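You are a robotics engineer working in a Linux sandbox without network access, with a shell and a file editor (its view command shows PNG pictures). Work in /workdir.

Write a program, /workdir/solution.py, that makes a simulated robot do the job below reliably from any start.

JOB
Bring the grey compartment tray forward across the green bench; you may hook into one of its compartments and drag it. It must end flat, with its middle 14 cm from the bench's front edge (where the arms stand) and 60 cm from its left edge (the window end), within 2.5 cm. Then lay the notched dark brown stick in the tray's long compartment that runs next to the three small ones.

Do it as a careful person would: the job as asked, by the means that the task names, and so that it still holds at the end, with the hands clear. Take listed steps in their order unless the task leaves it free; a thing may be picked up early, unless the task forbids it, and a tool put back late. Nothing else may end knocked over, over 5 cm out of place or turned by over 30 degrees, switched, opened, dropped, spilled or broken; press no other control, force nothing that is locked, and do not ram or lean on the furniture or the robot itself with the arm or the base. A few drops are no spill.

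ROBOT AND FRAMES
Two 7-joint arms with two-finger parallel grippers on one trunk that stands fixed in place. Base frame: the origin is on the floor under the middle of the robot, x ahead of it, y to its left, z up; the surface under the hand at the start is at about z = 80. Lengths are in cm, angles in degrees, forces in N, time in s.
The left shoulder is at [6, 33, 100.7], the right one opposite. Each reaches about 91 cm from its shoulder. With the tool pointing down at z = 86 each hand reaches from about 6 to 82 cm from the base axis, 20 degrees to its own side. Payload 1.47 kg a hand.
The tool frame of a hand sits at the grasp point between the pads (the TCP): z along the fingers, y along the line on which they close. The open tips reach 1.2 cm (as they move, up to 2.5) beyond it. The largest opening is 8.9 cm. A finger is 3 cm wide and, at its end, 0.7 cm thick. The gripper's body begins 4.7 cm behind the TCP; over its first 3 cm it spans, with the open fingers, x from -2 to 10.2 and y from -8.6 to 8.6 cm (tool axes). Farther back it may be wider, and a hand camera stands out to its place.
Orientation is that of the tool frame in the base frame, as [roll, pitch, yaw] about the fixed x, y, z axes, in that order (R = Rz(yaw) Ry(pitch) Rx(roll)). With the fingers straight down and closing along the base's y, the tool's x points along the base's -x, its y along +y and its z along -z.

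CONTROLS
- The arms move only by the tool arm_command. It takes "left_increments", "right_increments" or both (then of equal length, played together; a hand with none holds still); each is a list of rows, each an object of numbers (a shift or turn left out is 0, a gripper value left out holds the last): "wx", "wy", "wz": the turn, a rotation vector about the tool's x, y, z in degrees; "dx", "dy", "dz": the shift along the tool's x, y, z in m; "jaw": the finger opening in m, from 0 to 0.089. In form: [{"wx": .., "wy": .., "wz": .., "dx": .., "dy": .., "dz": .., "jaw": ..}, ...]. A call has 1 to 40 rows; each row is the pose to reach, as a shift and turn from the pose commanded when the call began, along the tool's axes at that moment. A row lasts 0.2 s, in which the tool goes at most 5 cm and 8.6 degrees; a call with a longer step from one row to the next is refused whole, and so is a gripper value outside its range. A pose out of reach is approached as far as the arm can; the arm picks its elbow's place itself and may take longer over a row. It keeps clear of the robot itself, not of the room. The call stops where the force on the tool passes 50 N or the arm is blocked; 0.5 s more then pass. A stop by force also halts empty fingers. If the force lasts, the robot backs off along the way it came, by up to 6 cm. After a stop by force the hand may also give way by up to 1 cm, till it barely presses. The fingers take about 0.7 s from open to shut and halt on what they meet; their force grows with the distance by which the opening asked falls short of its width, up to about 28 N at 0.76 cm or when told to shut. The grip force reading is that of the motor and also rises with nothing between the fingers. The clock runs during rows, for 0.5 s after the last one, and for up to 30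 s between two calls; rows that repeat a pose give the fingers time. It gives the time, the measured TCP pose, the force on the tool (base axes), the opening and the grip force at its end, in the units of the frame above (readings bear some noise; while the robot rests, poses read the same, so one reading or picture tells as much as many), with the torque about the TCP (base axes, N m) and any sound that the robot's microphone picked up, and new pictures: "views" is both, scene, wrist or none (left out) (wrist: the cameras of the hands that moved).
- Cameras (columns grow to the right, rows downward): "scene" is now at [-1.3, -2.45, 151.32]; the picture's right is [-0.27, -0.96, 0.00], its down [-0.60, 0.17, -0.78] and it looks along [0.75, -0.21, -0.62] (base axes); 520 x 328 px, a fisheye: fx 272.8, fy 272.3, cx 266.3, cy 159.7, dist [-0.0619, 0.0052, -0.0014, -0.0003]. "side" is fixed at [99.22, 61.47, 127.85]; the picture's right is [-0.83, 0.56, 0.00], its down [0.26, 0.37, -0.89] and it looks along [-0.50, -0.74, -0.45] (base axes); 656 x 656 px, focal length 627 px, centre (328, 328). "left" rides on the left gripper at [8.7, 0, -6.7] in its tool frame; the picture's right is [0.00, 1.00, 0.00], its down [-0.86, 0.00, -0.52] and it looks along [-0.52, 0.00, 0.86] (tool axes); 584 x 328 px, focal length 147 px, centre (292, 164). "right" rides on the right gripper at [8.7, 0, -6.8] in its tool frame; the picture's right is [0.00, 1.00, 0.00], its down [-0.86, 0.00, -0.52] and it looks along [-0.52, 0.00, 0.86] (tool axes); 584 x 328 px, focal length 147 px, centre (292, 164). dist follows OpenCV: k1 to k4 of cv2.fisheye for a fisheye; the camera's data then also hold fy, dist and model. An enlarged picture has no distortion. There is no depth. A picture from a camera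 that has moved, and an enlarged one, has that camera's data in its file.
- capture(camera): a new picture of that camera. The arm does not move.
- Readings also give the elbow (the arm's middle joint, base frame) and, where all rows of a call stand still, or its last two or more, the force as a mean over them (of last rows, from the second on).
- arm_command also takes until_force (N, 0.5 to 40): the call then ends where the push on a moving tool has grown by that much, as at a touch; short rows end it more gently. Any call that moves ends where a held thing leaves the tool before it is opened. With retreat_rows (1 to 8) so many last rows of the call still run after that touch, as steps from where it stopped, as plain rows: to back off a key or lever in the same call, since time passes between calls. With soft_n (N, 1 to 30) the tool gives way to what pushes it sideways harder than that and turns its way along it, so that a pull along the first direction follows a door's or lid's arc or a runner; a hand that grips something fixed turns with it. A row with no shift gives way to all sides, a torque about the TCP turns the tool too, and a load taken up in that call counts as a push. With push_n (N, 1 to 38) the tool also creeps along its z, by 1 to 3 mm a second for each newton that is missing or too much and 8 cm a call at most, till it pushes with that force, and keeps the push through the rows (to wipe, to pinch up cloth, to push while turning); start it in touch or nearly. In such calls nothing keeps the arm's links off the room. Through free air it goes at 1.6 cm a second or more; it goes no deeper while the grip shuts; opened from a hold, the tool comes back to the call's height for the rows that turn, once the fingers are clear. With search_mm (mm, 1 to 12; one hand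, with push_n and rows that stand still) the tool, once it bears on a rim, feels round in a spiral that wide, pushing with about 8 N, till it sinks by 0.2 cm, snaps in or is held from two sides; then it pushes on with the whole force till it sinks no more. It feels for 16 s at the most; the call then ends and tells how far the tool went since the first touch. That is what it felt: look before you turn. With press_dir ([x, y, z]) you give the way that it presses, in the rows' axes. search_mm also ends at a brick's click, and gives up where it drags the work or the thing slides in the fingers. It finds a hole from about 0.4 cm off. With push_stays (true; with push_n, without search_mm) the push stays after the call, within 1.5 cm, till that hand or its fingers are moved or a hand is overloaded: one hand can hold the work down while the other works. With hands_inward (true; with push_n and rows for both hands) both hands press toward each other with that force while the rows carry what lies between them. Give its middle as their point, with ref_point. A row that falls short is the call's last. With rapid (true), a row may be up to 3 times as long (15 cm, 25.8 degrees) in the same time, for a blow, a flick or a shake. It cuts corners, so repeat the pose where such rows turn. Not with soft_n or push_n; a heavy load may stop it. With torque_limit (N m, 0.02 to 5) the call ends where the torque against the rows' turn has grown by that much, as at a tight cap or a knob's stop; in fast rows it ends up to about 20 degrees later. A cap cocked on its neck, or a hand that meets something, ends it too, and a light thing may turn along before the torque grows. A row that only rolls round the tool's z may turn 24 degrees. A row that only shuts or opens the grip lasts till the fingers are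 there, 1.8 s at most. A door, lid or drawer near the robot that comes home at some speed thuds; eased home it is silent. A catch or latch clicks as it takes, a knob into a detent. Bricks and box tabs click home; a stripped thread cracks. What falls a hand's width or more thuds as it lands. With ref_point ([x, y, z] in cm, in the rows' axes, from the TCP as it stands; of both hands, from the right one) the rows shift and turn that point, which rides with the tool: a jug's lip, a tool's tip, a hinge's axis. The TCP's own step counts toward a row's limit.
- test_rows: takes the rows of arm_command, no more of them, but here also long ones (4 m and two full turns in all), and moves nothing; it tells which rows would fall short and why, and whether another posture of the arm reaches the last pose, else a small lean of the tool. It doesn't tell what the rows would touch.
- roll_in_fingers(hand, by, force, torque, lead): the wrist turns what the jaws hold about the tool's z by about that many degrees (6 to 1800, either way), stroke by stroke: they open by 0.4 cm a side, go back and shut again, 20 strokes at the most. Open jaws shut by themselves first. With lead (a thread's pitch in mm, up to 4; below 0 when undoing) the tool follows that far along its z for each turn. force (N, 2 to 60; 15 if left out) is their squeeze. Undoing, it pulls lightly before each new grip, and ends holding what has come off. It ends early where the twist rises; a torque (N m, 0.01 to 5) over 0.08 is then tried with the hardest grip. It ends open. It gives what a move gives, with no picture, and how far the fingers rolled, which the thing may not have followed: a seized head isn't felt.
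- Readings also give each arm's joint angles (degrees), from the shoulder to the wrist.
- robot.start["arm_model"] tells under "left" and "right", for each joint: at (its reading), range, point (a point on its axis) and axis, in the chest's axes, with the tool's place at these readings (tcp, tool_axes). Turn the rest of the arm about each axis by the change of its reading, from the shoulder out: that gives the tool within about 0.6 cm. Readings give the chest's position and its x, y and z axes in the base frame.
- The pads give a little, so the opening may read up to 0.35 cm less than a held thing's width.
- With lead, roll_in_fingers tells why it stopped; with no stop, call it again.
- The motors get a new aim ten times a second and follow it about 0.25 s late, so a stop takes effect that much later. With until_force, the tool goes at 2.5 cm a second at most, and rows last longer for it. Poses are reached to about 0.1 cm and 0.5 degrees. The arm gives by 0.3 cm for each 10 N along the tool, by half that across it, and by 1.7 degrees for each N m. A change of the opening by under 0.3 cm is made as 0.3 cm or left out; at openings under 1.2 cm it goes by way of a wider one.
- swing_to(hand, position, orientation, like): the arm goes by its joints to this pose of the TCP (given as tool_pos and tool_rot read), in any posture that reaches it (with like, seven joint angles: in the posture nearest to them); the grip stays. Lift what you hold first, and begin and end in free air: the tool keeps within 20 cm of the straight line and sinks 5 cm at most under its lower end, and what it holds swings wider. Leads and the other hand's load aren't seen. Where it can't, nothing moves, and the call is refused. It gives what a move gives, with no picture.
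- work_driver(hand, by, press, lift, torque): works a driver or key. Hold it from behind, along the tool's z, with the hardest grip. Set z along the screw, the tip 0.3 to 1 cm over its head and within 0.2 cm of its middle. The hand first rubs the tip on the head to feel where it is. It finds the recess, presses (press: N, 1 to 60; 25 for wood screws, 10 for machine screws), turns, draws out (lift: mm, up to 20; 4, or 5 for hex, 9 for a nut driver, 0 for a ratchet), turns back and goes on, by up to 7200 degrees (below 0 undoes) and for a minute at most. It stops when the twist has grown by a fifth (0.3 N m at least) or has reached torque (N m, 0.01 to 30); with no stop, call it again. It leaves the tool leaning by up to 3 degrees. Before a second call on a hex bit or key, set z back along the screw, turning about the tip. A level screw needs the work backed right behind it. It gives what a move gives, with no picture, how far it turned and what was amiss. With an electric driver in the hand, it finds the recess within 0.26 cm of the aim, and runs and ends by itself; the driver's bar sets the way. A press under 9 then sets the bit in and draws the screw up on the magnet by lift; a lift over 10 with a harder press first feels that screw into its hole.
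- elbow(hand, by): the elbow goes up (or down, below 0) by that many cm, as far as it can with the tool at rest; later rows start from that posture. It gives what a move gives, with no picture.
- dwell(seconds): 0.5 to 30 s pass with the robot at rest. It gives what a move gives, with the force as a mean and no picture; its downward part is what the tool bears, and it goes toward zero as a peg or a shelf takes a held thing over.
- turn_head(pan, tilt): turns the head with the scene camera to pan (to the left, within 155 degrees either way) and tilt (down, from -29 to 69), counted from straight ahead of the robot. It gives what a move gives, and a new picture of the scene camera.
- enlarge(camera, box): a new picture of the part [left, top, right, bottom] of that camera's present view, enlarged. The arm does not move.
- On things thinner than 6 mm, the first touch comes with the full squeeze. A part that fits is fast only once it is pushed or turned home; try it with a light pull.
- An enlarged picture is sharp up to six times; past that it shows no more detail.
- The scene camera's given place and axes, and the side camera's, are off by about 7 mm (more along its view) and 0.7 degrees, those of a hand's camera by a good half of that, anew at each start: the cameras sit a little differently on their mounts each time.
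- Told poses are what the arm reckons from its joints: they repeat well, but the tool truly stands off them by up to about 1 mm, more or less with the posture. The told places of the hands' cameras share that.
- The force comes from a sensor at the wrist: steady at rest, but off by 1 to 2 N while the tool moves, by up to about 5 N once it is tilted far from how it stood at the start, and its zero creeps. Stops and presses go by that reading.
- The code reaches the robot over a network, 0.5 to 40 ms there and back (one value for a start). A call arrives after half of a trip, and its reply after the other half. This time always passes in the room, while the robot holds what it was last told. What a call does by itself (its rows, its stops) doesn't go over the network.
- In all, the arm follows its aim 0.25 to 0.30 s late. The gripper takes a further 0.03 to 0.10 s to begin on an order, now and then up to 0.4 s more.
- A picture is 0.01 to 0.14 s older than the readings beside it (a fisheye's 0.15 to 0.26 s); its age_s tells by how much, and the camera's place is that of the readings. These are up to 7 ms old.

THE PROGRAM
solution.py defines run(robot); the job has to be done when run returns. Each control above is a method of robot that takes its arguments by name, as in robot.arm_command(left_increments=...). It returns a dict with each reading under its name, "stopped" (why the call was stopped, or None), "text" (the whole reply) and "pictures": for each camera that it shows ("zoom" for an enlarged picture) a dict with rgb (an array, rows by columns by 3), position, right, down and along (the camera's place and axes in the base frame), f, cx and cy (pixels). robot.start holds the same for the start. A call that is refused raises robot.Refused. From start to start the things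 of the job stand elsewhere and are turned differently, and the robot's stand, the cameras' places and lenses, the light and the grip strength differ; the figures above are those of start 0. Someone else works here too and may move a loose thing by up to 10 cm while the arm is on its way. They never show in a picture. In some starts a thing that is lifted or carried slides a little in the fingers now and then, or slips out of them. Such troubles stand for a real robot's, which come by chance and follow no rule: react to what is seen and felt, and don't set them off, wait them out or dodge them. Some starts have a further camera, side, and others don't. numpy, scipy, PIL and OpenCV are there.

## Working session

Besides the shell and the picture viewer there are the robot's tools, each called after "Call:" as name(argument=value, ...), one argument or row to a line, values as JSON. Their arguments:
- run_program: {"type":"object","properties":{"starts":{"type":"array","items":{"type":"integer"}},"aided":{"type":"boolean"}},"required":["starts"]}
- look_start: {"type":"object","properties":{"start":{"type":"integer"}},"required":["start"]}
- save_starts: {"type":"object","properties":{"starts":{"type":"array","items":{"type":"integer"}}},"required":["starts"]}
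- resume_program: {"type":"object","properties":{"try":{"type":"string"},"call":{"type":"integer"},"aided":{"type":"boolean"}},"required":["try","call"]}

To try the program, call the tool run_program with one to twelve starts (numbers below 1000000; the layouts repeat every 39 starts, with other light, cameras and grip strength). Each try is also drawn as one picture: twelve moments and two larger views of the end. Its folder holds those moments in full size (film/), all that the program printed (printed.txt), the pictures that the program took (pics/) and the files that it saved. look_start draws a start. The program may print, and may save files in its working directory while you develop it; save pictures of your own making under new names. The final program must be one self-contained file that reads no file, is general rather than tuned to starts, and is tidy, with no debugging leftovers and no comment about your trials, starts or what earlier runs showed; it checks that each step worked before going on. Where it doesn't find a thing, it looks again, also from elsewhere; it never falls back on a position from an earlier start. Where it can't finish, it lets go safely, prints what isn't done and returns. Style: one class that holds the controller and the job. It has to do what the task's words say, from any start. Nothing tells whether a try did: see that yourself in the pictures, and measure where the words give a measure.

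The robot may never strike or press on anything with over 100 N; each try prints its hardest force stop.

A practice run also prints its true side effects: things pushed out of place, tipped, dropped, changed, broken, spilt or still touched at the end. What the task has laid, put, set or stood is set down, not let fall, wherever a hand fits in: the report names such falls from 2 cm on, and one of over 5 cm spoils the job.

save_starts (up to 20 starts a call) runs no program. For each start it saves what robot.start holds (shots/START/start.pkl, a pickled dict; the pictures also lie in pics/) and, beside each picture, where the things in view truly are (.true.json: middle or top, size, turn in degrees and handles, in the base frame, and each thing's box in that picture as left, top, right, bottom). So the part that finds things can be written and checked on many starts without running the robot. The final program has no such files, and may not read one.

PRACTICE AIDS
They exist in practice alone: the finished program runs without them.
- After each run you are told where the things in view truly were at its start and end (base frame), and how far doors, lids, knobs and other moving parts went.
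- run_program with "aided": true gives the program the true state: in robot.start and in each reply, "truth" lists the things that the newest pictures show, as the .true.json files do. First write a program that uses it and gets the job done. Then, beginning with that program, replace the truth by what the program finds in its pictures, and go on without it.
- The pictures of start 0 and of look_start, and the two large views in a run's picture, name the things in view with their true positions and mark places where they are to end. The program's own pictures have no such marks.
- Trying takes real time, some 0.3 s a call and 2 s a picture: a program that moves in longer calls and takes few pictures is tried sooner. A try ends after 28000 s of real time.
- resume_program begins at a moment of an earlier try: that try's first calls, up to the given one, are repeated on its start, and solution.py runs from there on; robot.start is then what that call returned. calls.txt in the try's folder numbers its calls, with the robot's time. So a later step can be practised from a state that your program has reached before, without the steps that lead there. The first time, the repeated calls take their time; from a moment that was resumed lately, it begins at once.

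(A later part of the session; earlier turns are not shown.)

View /workdir/pics/a.png

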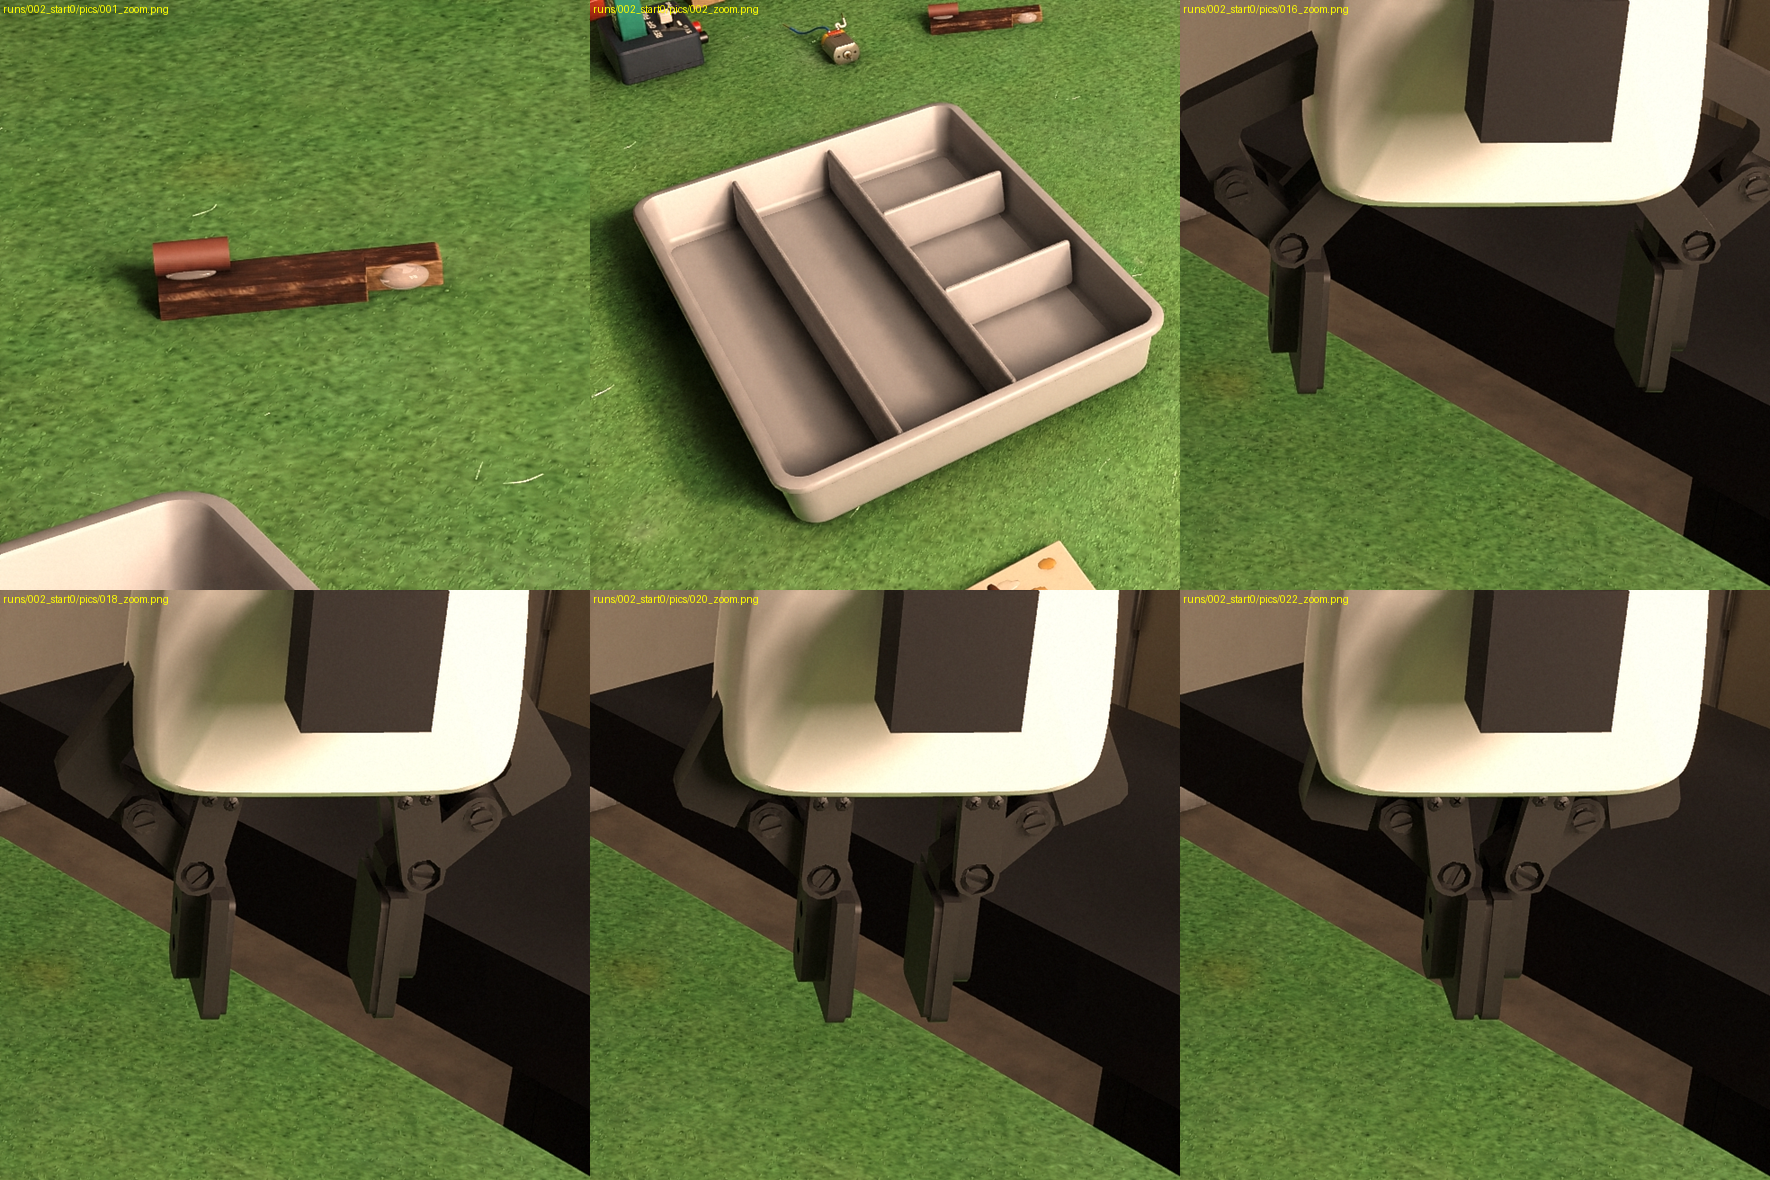

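View /workdir/pics/b.png

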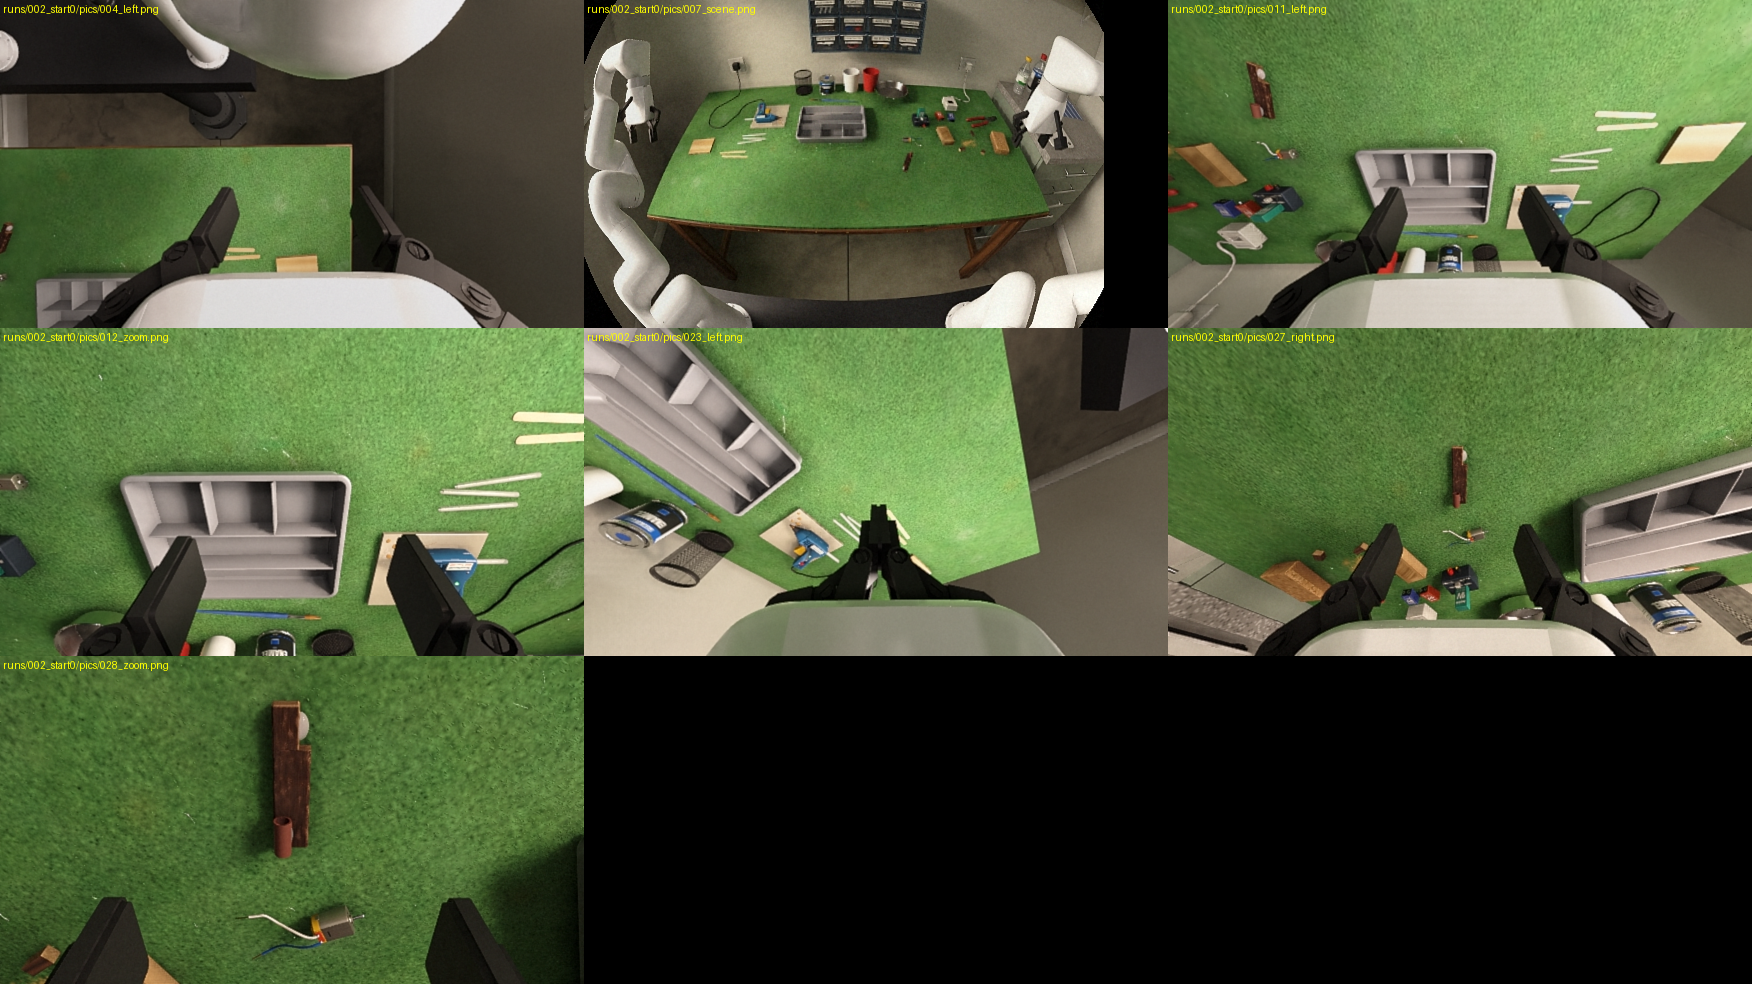

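```bash
cd /workdir
cat > dev/base.py <<'E'
import numpy as np, pickle, cv2
from scipy.spatial.transform import Rotation as Rot
SIDE={'left':1,'right':-1}
def ori(h,lean):
    return Rot.from_euler('ZXY',[h,180,lean],degrees=True).as_matrix()
class B:
    def __init__(s,robot):
        s.r=robot; s.st=dict(robot.start); s.log=[]; s.T={}; s.up(robot.start)
        for c in ('left','right'): s.save('start',c,robot.start['pictures'][c])
    def up(s,rep):
        s.st.update(rep)
        for t in rep.get('truth',[]) or []: s.T[t['name']]=t
        return rep
    def frame(s,h):
        return np.array(s.st[h+'_tool_pos'],float),Rot.from_euler('xyz',s.st[h+'_tool_rot'],degrees=True).as_matrix()
    def pose(s,h):
        p,R=s.frame(h)
        hd=np.degrees(np.arctan2(R[0,1],-R[1,1])); mid=-70*SIDE[h]
        hd=(hd-mid+180)%360-180+mid
        return np.r_[p,hd,np.degrees(np.arcsin(R[2,0]))]
    def go(s,targets,jaw=None,step=4.,rest=1,**kw):
        P={h:s.pose(h) for h in targets}
        T={h:(P[h] if t is None else np.array(t,float)) for h,t in targets.items()}
        n=max(max(np.linalg.norm((T[h]-P[h])[:3])/step,np.linalg.norm((T[h]-P[h])[3:])/7.5) for h in T)
        n=int(np.ceil(n))
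        w=np.r_[.5,np.ones(max(n-1,0)),.5] if n else np.ones(1)
        ts=list(np.cumsum(w)/w.sum())+[1]*rest
        args={}
        for h in T:
            p0,R0=s.frame(h); rows=[]
            for t in ts:
                q=P[h]+(T[h]-P[h])*t
                v=np.r_[R0.T@(q[:3]-p0)/100,Rot.from_matrix(R0.T@ori(*q[3:])).as_rotvec(degrees=True)]
                if targets[h] is None: v*=0
                r=dict(zip(('dx','dy','dz','wx','wy','wz'),map(float,v)))
                if jaw is not None: r['jaw']=jaw/100
                rows.append(r)
            args[h+'_increments']=rows
        rep=s.up(s.r.arm_command(**args,**kw))
        for h in T: print(h[0],np.round(T[h],1),jaw,'->',np.round(s.pose(h),2),'F',rep[h+'_force'],'gap',rep[h+'_finger_gap'],rep[h+'_grasp_force'],np.round(rep[h+'_joint angles']).astype(int),rep['stopped'],rep['clock'])
        return rep
    def save(s,name,c,pic):
        s.log.append(dict(name=name,cam=c,pic=pic,T=dict(s.T),st={k:v for k,v in s.st.items() if k not in('pictures','arm_model','text','truth')}))
    def dump(s): pickle.dump(s.log,open('log.pkl','wb'))
    def cap(s,c,name=''):
        rep=s.up(s.r.capture(camera=c)); s.save(name,c,rep['pictures'][c])
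        print('   ',name,[(t['name'][:6],t['centre'],t['yaw'],t['tilt']) for t in rep['truth'] if t['name'] in('drawer tray','notched wooden stick')])
        return rep
    def zoom(s,c,box,name=''):
        rep=s.up(s.r.enlarge(camera=c,box=[int(b) for b in box])); s.save(name,c,rep['pictures']['zoom'])
        return rep
def proj(pic,P):
    d=np.asarray(P,float)-pic['position']
    z=d@pic['along']
    return np.stack([pic['cx']+pic['f']*(d@pic['right'])/z,pic['cy']+pic['f']*(d@pic['down'])/z],-1)
np.set_printoptions(suppress=True,linewidth=200)
E
cat dev/base.py > solution.py; cat > dev/aided.py <<'E'
def run(robot):
    b=B(robot)
    try: job(b,robot)
    finally: b.dump()
def job(b,robot):
    side=robot.start['pictures'].get('side')
    def sz(P,half,name):
        if side is None: return
        u=np.clip(proj(side,P),half,656-half); b.zoom('side',[u[0]-half,u[1]-half,u[0]+half,u[1]+half],name)
    def both(x,y,z,hd,lean,name):
        b.go({h:[x,y*s,z,-hd*s,lean] for h,s in SIDE.items()},jaw=0)
        for h in SIDE: b.cap(h,name)
    both(52,30,98,160,0,'A')
    both(52,36,96,90,0,'B')
    both(46,45,102,0,0,'C')
    both(54,20,110,0,20,'D')
    strip=b.T['green bench front strip']['top']; goal=np.array([strip[0]+.5,strip[1]+15])
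    b.go({'right':[48,-35,104,20,0]})
    lean=20
    for z in (100,91):
        c=np.array(b.T['drawer tray']['centre'][:2])
        b.go({'left':[c[0]-6.3-(z-91)*.6,c[1],z,0,lean]}); b.cap('left','trayhover%d'%z)
    c=np.array(b.T['drawer tray']['centre'][:2])
    b.go({'left':[c[0]-6.0,c[1],88,0,lean]})
    rep=b.go({'left':[c[0]-6.0,c[1],83.7,0,lean]},until_force=5); b.cap('left','in')
    print(rep['text'])
    for j in (4.2,4.6,5.0,5.4):
        b.go({'left':None},jaw=j)
    b.cap('left','spread'); sz([c[0]-5,c[1],84],110,'spread')
    c=np.array(b.T['drawer tray']['centre'][:2]); p=b.pose('left'); d=goal-c
    b.go({'left':p+[0,d[1],0,0,0]},step=2); b.cap('left','drag1')
    b.go({'left':p+[d[0],d[1],0,0,0]},step=2); b.cap('left','drag2')
    b.go({'left':None},jaw=2)
    b.go({'left':p+[d[0],d[1],8,0,0]}); b.cap('left','out')
    both(54,20,110,0,20,'D2')
    b.go({'left':[46,45,104,0,0]})
    for z in (96,88):
        t=b.T['notched wooden stick']; hd=(t['yaw']+90+20)%180-20
        b.go({'right':[*t['centre'][:2],z,hd,0]},jaw=4.5); b.cap('right','stickhover%d'%z)
    t=b.T['notched wooden stick']; hd=(t['yaw']+90+20)%180-20; s=t['centre'][:2]
    b.go({'right':[*s,85.5,hd,0]})
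    b.go({'right':[*s,82.0,hd,0]},until_force=4); 
    z=b.pose('right')[2]+.3
    b.go({'right':[*s,z,hd,0]}); b.cap('right','around')
    b.go({'right':None},jaw=0); b.cap('right','grip')
    b.go({'right':[*s,z+4.7,hd,0]},step=2); b.cap('right','lift')
    tr=b.T['tray']['top']; ty=b.T['drawer tray']['yaw']+180
    b.go({'right':[tr[0],tr[1]-19,z+4.7,ty,0]},step=3); b.cap('right','gate')
    b.go({'right':[tr[0],tr[1]-3,z+4.7,ty,0]},step=3); b.cap('right','over')
    tr=b.T['tray']['top']
    b.go({'right':[tr[0],tr[1]-3,z+3.7,ty,0]})
    rep=b.go({'right':[tr[0],tr[1]-3,z,ty,0]},until_force=3); b.cap('right','down'); sz([tr[0],tr[1]-3,83],90,'down')
    print(rep['text'])
    b.go({'right':None},jaw=2.4); b.cap('right','open')
    b.go({'right':[tr[0],tr[1]-3,z+6,ty,0]},step=1.5); b.cap('right','up')
    print(robot.test_rows(right_increments=[{'dx':.1},{'dx':.3}]))
    b.go({'right':[tr[0],tr[1]-10,98,ty,0]}); b.cap('right','up2')
    both(54,20,110,0,20,'D3')
E
cat dev/aided.py >> solution.py
```

```text
(no output)
```

Call:
run_program(
  starts=[0],
  aided=true,
)

```text
start 0: the program ran to its end; ended at 63 s after 67 calls; force stops 0; side effects: notched wooden stick was let fall 4 cm into its place; picture: runs/003_start0/film.png
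truly, at the start (base frame, cm): drawer tray middle [80.7, 5.8, 81.7], turned -90.0 degrees; green bench front strip top [50.5, 0.0, 80.0], turned -90.0 degrees; notched wooden stick middle [61.5, -20.8, 80.9], turned -113.0 degrees; tray top [82.1, 5.8, 80.4], turned -90.0 degrees
truly, at the end (base frame, cm): drawer tray middle [85.7, 10.1, 81.8], turned -90.0 degrees; green bench front strip top [50.5, 0.0, 80.0], turned -90.0 degrees; notched wooden stick middle [75.2, -14.1, 80.9], turned -150.0 degrees; tray top [87.0, 10.1, 80.4], turned -90.0 degrees; wired motor middle [72.5, -22.3, 80.8], turned 90.0 degrees; lolly stick middle [65.3, 42.5, 80.1], turned -92.0 degrees; hot glue stick middle [72.9, 38.1, 80.3], turned -171.0 degrees; hot glue stick middle [74.6, 36.5, 80.3], turned 177.0 degrees; sawn pine block middle [75.0, -38.5, 81.0], turned 5.0 degrees; wood offcut middle [68.0, -44.0, 80.5], turned -75.0 degrees; black push-in terminal middle [80.7, -29.1, 80.9], turned to 0.0 degrees (shut 0.0, open 90.0); battery box switch middle [82.6, -30.0, 83.0], slid to -0.0 (shut 0.0, open 0.8); lolly stick middle [67.5, 44.0, 80.1], turned -87.0 degrees; red push-in terminal middle [80.7, -30.9, 80.9], turned to 0.0 degrees (shut 0.0, open 90.0); hot glue stick middle [76.7, 37.0, 80.3], turned 4.0 degrees; rechargeable block battery middle [85.0, -30.0, 83.8], turned -90.0 degrees
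truly, parts that move: battery box switch slides from 0 (shut) to 8 (open) mm: -0 at the start, -0 to -0 on the way, -0 at the end; red push-in terminal turns from 0 (shut) to 90 (open) degrees: 0 at the start, 0 to 0 on the way, 0 at the end; black push-in terminal turns from 0 (shut) to 90 (open) degrees: 0 at the start, 0 to 0 on the way, 0 at the end; bottom left parts cabinet drawer slides from 0 (shut) to 125 (open) mm: 0 at the start, 0 to 0 on the way, 0 at the end; bottom second parts cabinet drawer slides from 0 (shut) to 125 (open) mm: 0 at the start, 0 to 0 on the way, 0 at the end; glue gun trigger slides from 0 (shut) to 12 (open) mm: -0 at the start, -0 to -0 on the way, -0 at the end
aw': -90.0}, {'name': 'wired motor', 'centre': [72.5, -22.3, 80.8], 'size': [1.6, 2.0, 2.9], 'yaw': 90.0, 'tilt': 90, 'foot_top_z': [80.0, 81.6]}, {'name': 'black push-in terminal', 'centre': [80.7, -29.1, 80.9], 'moves': 'turns', 'axis': [-1.0, 0.0, 0.0], 'pivot': [81.0, -29.1, 80.9], 'now': 0.0, 'shut_open': [0.0, 90.0]}, {'name': 'battery box switch', 'centre': [82.6, -30.0, 83.0], 'moves': 'slides', 'axis': [0.0, -1.0, 0.0], 'now': -0.0, 'shut_open': [0.0, 0.8]}, {'name': 'red push-in terminal', 'centre': [80.7, -30.9, 80.9], 'moves': 'turns', 'axis': [-1.0, 0.0, 0.0], 'pivot': [81.0, -30.9, 80.9], 'now': 0.0, 'shut_open': [0.0, 90.0]}, {'name': 'rechargeable block battery', 'centre': [85.0, -30.0, 83.8], 'size': [2.6, 1.7, 4.8], 'yaw': -90.0, 'tilt': 0, 'foot_top_z': [81.4, 86.2]}, {'name': 'battery box', 'centre': [83.9, -30.0, 81.3], 'size': [6.6, 5.7, 2.6], 'yaw': -90.0, 'tilt': 0, 'foot_top_z': [80.0, 82.6]}, {'name': 'sawn pine block', 'centre': [75.0, -38.5, 81.0], 'size': [9.0, 4.5, 2.0], 'yaw': 5.0, 'tilt': 0, 'foot_top_z': [80.0, 82.0]}, {'name': 'steel parts dish',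 'centre': [102.5, -20.0, 82.1], 'size': [15.0, 14.6, 4.2], 'yaw': -90.0, 'tilt': 0, 'foot_top_z': [80.0, 84.2]}, {'name': 'rechargeable block battery', 'centre': [87.3, -39.5, 80.8], 'size': [2.6, 1.7, 4.8], 'yaw': -78.0, 'tilt': 90, 'foot_top_z': [80.0, 81.7]}, {'name': 'lolly stick', 'centre': [65.3, 42.5, 80.1], 'size': [11.4, 1.0, 0.2], 'yaw': -92.0, 'tilt': 0, 'foot_top_z': [80.0, 80.2]}, {'name': 'wood offcut', 'centre': [68.0, -44.0, 80.5], 'size': [2.6, 1.1, 1.0], 'yaw': -75.0, 'tilt': 0, 'foot_top_z': [80.0, 81.0]}, {'name': 'lolly stick', 'centre': [67.5, 44.0, 80.1], 'size': [11.4, 1.0, 0.2], 'yaw': -87.0, 'tilt': 0, 'foot_top_z': [80.0, 80.2]}], 'pictures': {}}
r [87.   0.1 98.  90.   0. ] None -> [ 74.98 -14.    87.37 120.5   -0.1 ] F [-0.3, 0.0, 0.0] gap 2.39 0.1 [  19   71  -18   21   17   89 -108] None 59.1
    up2 [('drawer', [85.7, 10.1, 81.8], -90.0, 0), ('notche', [75.2, -14.1, 80.9], -150.0, 0)]
l [ 54.  20. 110.   0.  20.] 0 -> [ 54.01  19.97 110.05   0.17  20.1 ] F [-1.2, 0.1, 0.0] gap 0.0 22.8 [ 64 -16 -41 113 -20  61  30] None 63.4
r [ 54. -20. 110.   0.  20.] 0 -> [ 54.05 -20.09 109.99  -0.13  20.1 ] F [1.5, 0.3, 0.0] gap 0.0 22.7 [ 47 -13 -27 114 -14  60  26] None 63.4
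    D3 [('drawer', [85.7, 10.1, 81.8], -90.0, 0), ('notche', [75.2, -14.1, 80.9], -150.0, 0)]
    D3 [('drawer', [85.7, 10.1, 81.8], -90.0, 0), ('notche', [75.2, -14.1, 80.9], -150.0, 0)]
```

```bash
cd /workdir; sed -n '17,200p' runs/003_start0/printed.txt | grep -v '^left_\|^right_\|^chest\|^head' | cut -c1-230 | head -62; grep -o "^{'stopped.\{0,420\}" runs/003_start0/printed.txt
```

```text
r [ 48. -35. 104.  20.   0.] None -> [ 47.95 -35.04 103.97  19.6   -0.  ] F [0.3, 0.1, -0.5] gap 0.0 22.0 [ 38 -14 -36 117  -9  75 -15] None 13.0
l [ 69.    5.8 100.    0.   20. ] None -> [ 68.98   5.73 100.03   0.    20.2 ] F [-0.9, 0.3, 0.3] gap 0.0 23.0 [ 43  30 -23  79   4  54  23] None 15.2
    trayhover100 [('drawer', [80.7, 5.8, 81.7], -90.0, 0), ('notche', [61.5, -20.8, 80.9], -113.0, 0)]
l [74.4  5.8 91.   0.  20. ] None -> [74.36  5.82 90.94  0.   20.2 ] F [-1.0, 0.3, 0.2] gap 0.0 22.8 [ 36  45 -20  70   8  48  20] None 16.8
    trayhover91 [('drawer', [80.7, 5.8, 81.7], -90.0, 0), ('notche', [61.5, -20.8, 80.9], -113.0, 0)]
l [74.7  5.8 88.   0.  20. ] None -> [74.67  5.79 88.1   0.03 19.7 ] F [-0.9, 0.4, 0.1] gap 0.0 22.3 [ 36  48 -19  70   8  46  20] None 17.9
l [74.7  5.8 83.7  0.  20. ] None -> [74.73  5.75 85.75  0.   20.  ] F [-0.8, 0.5, 0.7] gap 0.0 23.0 [ 36  49 -18  71   8  43  20] stopped in row 3 (left hand): the force on the tool changed by as much as was asked; the commanded 
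    in [('drawer', [85.6, 10.1, 81.7], -90.0, 0), ('notche', [61.5, -20.8, 80.9], -113.0, 0)]
clock: 19.8
left joints allow a turn about the tool's z of: [220.0, -170.0]
stopped in row 3 (left hand): the force on the tool changed by as much as was asked; the commanded pose now lies on the row's line, as far along as the tool got
l [74.7  5.8 85.8  0.  20. ] 4.2 -> [74.72  5.8  85.71  0.1  20.1 ] F [-0.7, 0.1, 0.1] gap 4.16 0.1 [ 36  49 -18  71   8  43  21] None 21.2
l [74.7  5.8 85.7  0.1 20.1] 4.6 -> [74.72  5.81 85.71 -0.4  20.1 ] F [-0.9, 0.3, 0.0] gap 4.56 0.1 [ 35  49 -18  72   8  43  20] None 22.1
l [74.7  5.8 85.7 -0.4 20.1] 5.0 -> [74.72  5.8  85.71 -0.4  20.1 ] F [-0.9, 0.3, 0.0] gap 4.96 0.1 [ 35  49 -18  72   8  43  20] None 23.3
l [74.7  5.8 85.7 -0.4 20.1] 5.4 -> [74.72  5.81 85.71 -0.4  20.1 ] F [-0.8, 0.2, 0.2] gap 5.36 0.0 [ 35  49 -18  72   8  43  20] None 24.4
    spread [('drawer', [85.7, 10.1, 81.8], -90.0, 0), ('notche', [61.5, -20.8, 80.9], -113.0, 0)]
l [74.7 10.7 85.7 -0.4 20.1] None -> [74.67 10.71 85.72 -0.4  20.1 ] F [-1.2, 0.1, 0.5] gap 5.36 0.1 [ 32  45 -18  79   8  39  15] None 26.0
    drag1 [('drawer', [85.7, 10.1, 81.8], -90.0, 0), ('notche', [61.5, -20.8, 80.9], -113.0, 0)]
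l [40.  10.7 85.7 -0.4 20.1] None -> [40.03 10.57 85.84 -0.4  20.1 ] F [-0.6, 0.2, 0.3] gap 5.36 0.0 [ 60 -10 -26 152 -38  26  67] None 30.5
    drag2 [('drawer', [85.7, 10.1, 81.8], -90.0, 0), ('notche', [61.5, -20.8, 80.9], -113.0, 0)]
l [40.  10.6 85.8 -0.4 20.1] 2 -> [40.03 10.57 85.85 -0.4  20.1 ] F [-0.7, 0.3, 0.3] gap 1.96 0.1 [ 60 -10 -26 152 -38  26  67] None 31.9
l [40.  10.7 93.7 -0.4 20.1] None -> [40.01 10.73 93.71  0.07 19.9 ] F [-0.7, 0.4, 0.3] gap 1.96 0.1 [ 65 -22 -26 147 -34  42  62] None 33.2
    out [('drawer', [85.7, 10.1, 81.8], -90.0, 0), ('notche', [61.5, -20.8, 80.9], -113.0, 0)]
l [ 54.  20. 110.   0.  20.] 0 -> [ 54.1   19.95 109.99   0.03  19.9 ] F [-0.9, 0.3, 0.1] gap 0.0 22.6 [ 65 -15 -42 113 -20  61  30] None 35.4
r [ 54. -20. 110.   0.  20.] 0 -> [ 53.99 -20.02 109.97  -0.07  20.  ] F [0.9, -0.3, -0.3] gap 0.0 22.2 [ 39 -12 -20 114 -12  59  24] None 35.4
    D2 [('drawer', [85.7, 10.1, 81.8], -90.0, 0), ('notche', [61.5, -20.8, 80.9], -113.0, 0)]
    D2 [('drawer', [85.7, 10.1, 81.8], -90.0, 0), ('notche', [61.5, -20.8, 80.9], -113.0, 0)]
l [ 46.  45. 104.   0.   0.] None -> [ 46.04  45.04 104.07  -0.4    0.  ] F [-0.1, -0.1, -0.2] gap 0.0 22.4 [ 56 -28 -60 116 -25  80   4] None 37.8
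r [ 61.5 -20.8  96.  157.    0. ] 4.5 -> [ 61.53 -20.81  96.   157.2   -0.1 ] F [0.1, 0.4, -0.5] gap 4.52 0.1 [  32   21  -23   93    8   68 -150] None 43.1
    stickhover96 [('drawer', [85.7, 10.1, 81.8], -90.0, 0), ('notche', [61.5, -20.8, 80.9], -113.0, 0)]
r [ 61.5 -20.8  88.  157.    0. ] 4.5 -> [ 61.47 -20.81  87.94 156.8    0.2 ] F [0.4, 0.1, -0.1] gap 4.52 0.1 [  32   25  -23  100   12   57 -152] None 44.7
    stickhover88 [('drawer', [85.7, 10.1, 81.8], -90.0, 0), ('notche', [61.5, -20.8, 80.9], -113.0, 0)]
r [ 61.5 -20.8  85.5 157.    0. ] None -> [ 61.45 -20.84  85.54 157.3   -0.2 ] F [0.4, 0.7, -0.3] gap 4.52 0.1 [  32   27  -22  102   12   53 -153] None 45.8
r [ 61.5 -20.8  82.  157.    0. ] None -> [ 61.54 -20.77  82.41 156.8   -0.1 ] F [-0.7, -0.6, 1.3] gap 4.52 0.1 [  31   30  -21  103   14   49 -153] stopped in row 3 (right hand): the force on the tool changed by as much as was as
r [ 61.5 -20.8  82.7 157.    0. ] None -> [ 61.5  -20.75  82.73 156.8   -0.2 ] F [0.3, 0.5, -0.5] gap 4.52 0.1 [  31   30  -21  103   13   50 -153] None 49.1
    around [('drawer', [85.7, 10.1, 81.8], -90.0, 0), ('notche', [61.5, -20.8, 80.9], -113.0, 0)]
r [ 61.5 -20.8  82.7 156.8  -0.2] 0 -> [ 61.5  -20.78  82.72 156.8   -0.2 ] F [1.4, 0.9, 0.8] gap 1.99 27.7 [  31   30  -21  103   13   50 -153] None 50.5
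    grip [('drawer', [85.7, 10.1, 81.8], -90.0, 0), ('notche', [61.5, -20.8, 80.9], -113.0, 0)]
r [ 61.5 -20.8  87.4 157.    0. ] None -> [ 61.51 -20.85  87.4  157.3    0.3 ] F [0.0, 0.2, -0.4] gap 1.99 27.6 [  31   26  -21  100   11   56 -152] None 52.0
    lift [('drawer', [85.7, 10.1, 81.8], -90.0, 0), ('notche', [61.5, -20.9, 85.6], -113.0, 1)]
r [87.  -8.9 87.4 90.   0. ] None -> [ 75.07 -14.45  87.38 121.5   -0.  ] F [-0.3, 0.2, 0.3] gap 1.99 28.2 [  19   70  -18   24   17   87 -110] None 54.2
    gate [('drawer', [85.7, 10.1, 81.8], -90.0, 0), ('notche', [75.1, -14.5, 85.6], -148.0, 0)]
r [87.   7.1 87.4 90.   0. ] None -> [ 75.03 -14.34  87.38 121.    -0.1 ] F [0.1, 0.5, -0.1] gap 1.99 28.4 [  19   70  -19   24   17   87 -109] None 54.9
    over [('drawer', [85.7, 10.1, 81.8], -90.0, 0), ('notche', [75.0, -14.4, 85.6], -149.0, 0)]
r [87.   7.1 86.4 90.   0. ] None -> [ 75.07 -14.22  87.41 121.    -0.1 ] F [0.1, 0.3, 0.0] gap 1.99 28.2 [  19   70  -19   24   17   87 -109] None 55.7
r [87.   7.1 82.7 90.   0. ] None -> [ 75.06 -14.13  87.36 121.    -0.1 ] F [0.3, 0.5, 0.3] gap 1.99 28.2 [  19   70  -18   24   17   87 -109] None 56.4
    down [('drawer', [85.7, 10.1, 81.8], -90.0, 0), ('notche', [75.1, -14.2, 85.5], -149.0, 0)]
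clock: 56.4
right hand out of reach, approached as far as the arm can: row 1 (row 1: the arm is stretched; short by 1.7 cm and 2.0 degrees)
right joints allow a turn about the tool's z of: [290.0, -70.0]
r [ 75.1 -14.1  87.4 121.   -0.1] 2.4 -> [ 75.06 -14.13  87.36 121.    -0.1 ] F [0.2, 0.6, 0.9] gap 2.39 0.1 [  19   70  -18   24   17   87 -109] None 57.6
    open [('drawer', [85.7, 10.1, 81.8], -90.0, 0), ('notche', [75.2, -14.1, 80.9], -150.0, 0)]
r [87.   7.1 88.7 90.   0. ] None -> [ 74.97 -13.98  87.38 120.5   -0.1 ] F [0.5, 0.6, -0.4] gap 2.39 0.1 [  19   70  -18   24   17   87 -109] None 58.3
    up [('drawer', [85.7, 10.1, 81.8], -90.0, 0), ('notche', [75.2, -14.1, 80.9], -150.0, 0)]
{'stopped': None, 'text': 'every row is in reach', 'every row is in reach': '', 'truth': [{'name': 'drawer tray', 'centre': [85.7, 10.1, 81.8], 'size': [26.0, 20.0, 3.5], 'yaw': -90.0, 'tilt': 0, 'foot_top_z': [80.0, 83.5]}, {'nam
r [87.   0.1 98.  90.   0. ] None -> [ 74.98 -14.    87.37 120.5   -0.1 ] F [-0.3, 0.0, 0.0] gap 2.39 0.1 [  19   71  -18   21   17   89 -108] None 59.1
    up2 [('drawer', [85.7, 10.1, 81.8], -90.0, 0), ('notche', [75.2, -14.1, 80.9], -150.0, 0)]
l [ 54.  20. 110.   0.  20.] 0 -> [ 54.01  19.97 110.05   0.17  20.1 ] F [-1.2, 0.1, 0.0] gap 0.0 22.8 [ 64 -16 -41 113 -20  61  30] None 63.4
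r [ 54. -20. 110.   0.  20.] 0 -> [ 54.05 -20.09 109.99  -0.13  20.1 ] F [1.5, 0.3, 0.0] gap 0.0 22.7 [ 47 -13 -27 114 -14  60  26] None 63.4
    D3 [('drawer', [85.7, 10.1, 81.8], -90.0, 0), ('notche', [75.2, -14.1, 80.9], -150.0, 0)]
    D3 [('drawer', [85.7, 10.1, 81.8], -90.0, 0), ('notche', [75.2, -14.1, 80.9], -150.0, 0)]
{'stopped': None, 'text': 'every row is in reach', 'every row is in reach': '', 'truth': [{'name': 'drawer tray', 'centre': [85.7, 10.1, 81.8], 'size': [26.0, 20.0, 3.5], 'yaw': -90.0, 'tilt': 0, 'foot_top_z': [80.0, 83.5]}, {'name': 'green bench front strip', 'top': [50.5, 0.0, 80.0], 'size': [140.0, 23.0], 'yaw': -90.0}, {'name': 'notched wooden stick', 'centre': [75.2, -14.1, 80.9], 'size': [2.0, 8.4, 1.8], 'yaw': -150.0, 
```

View /workdir/runs/003_start0/film.png

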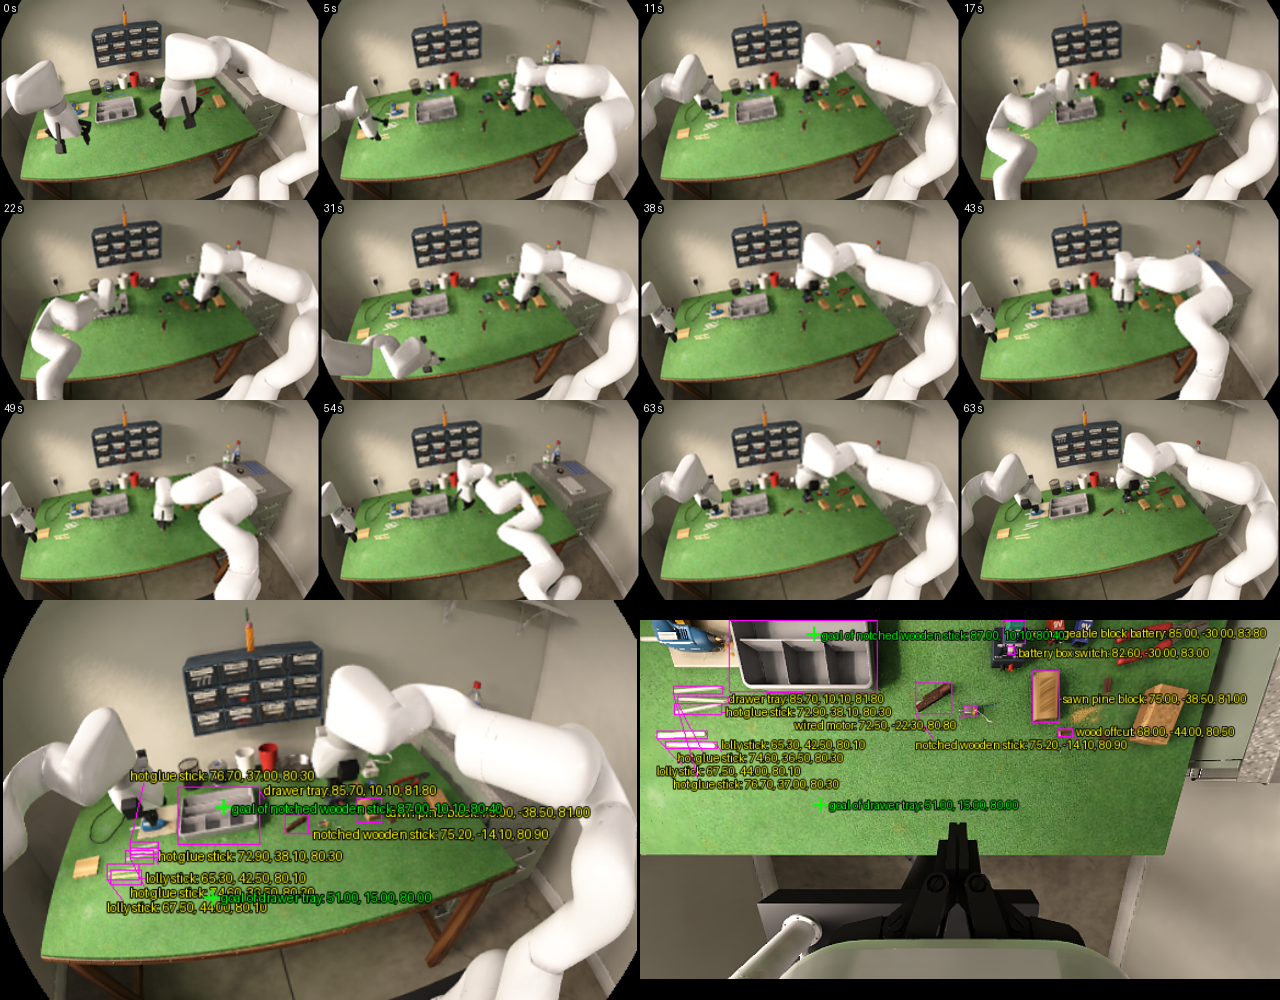

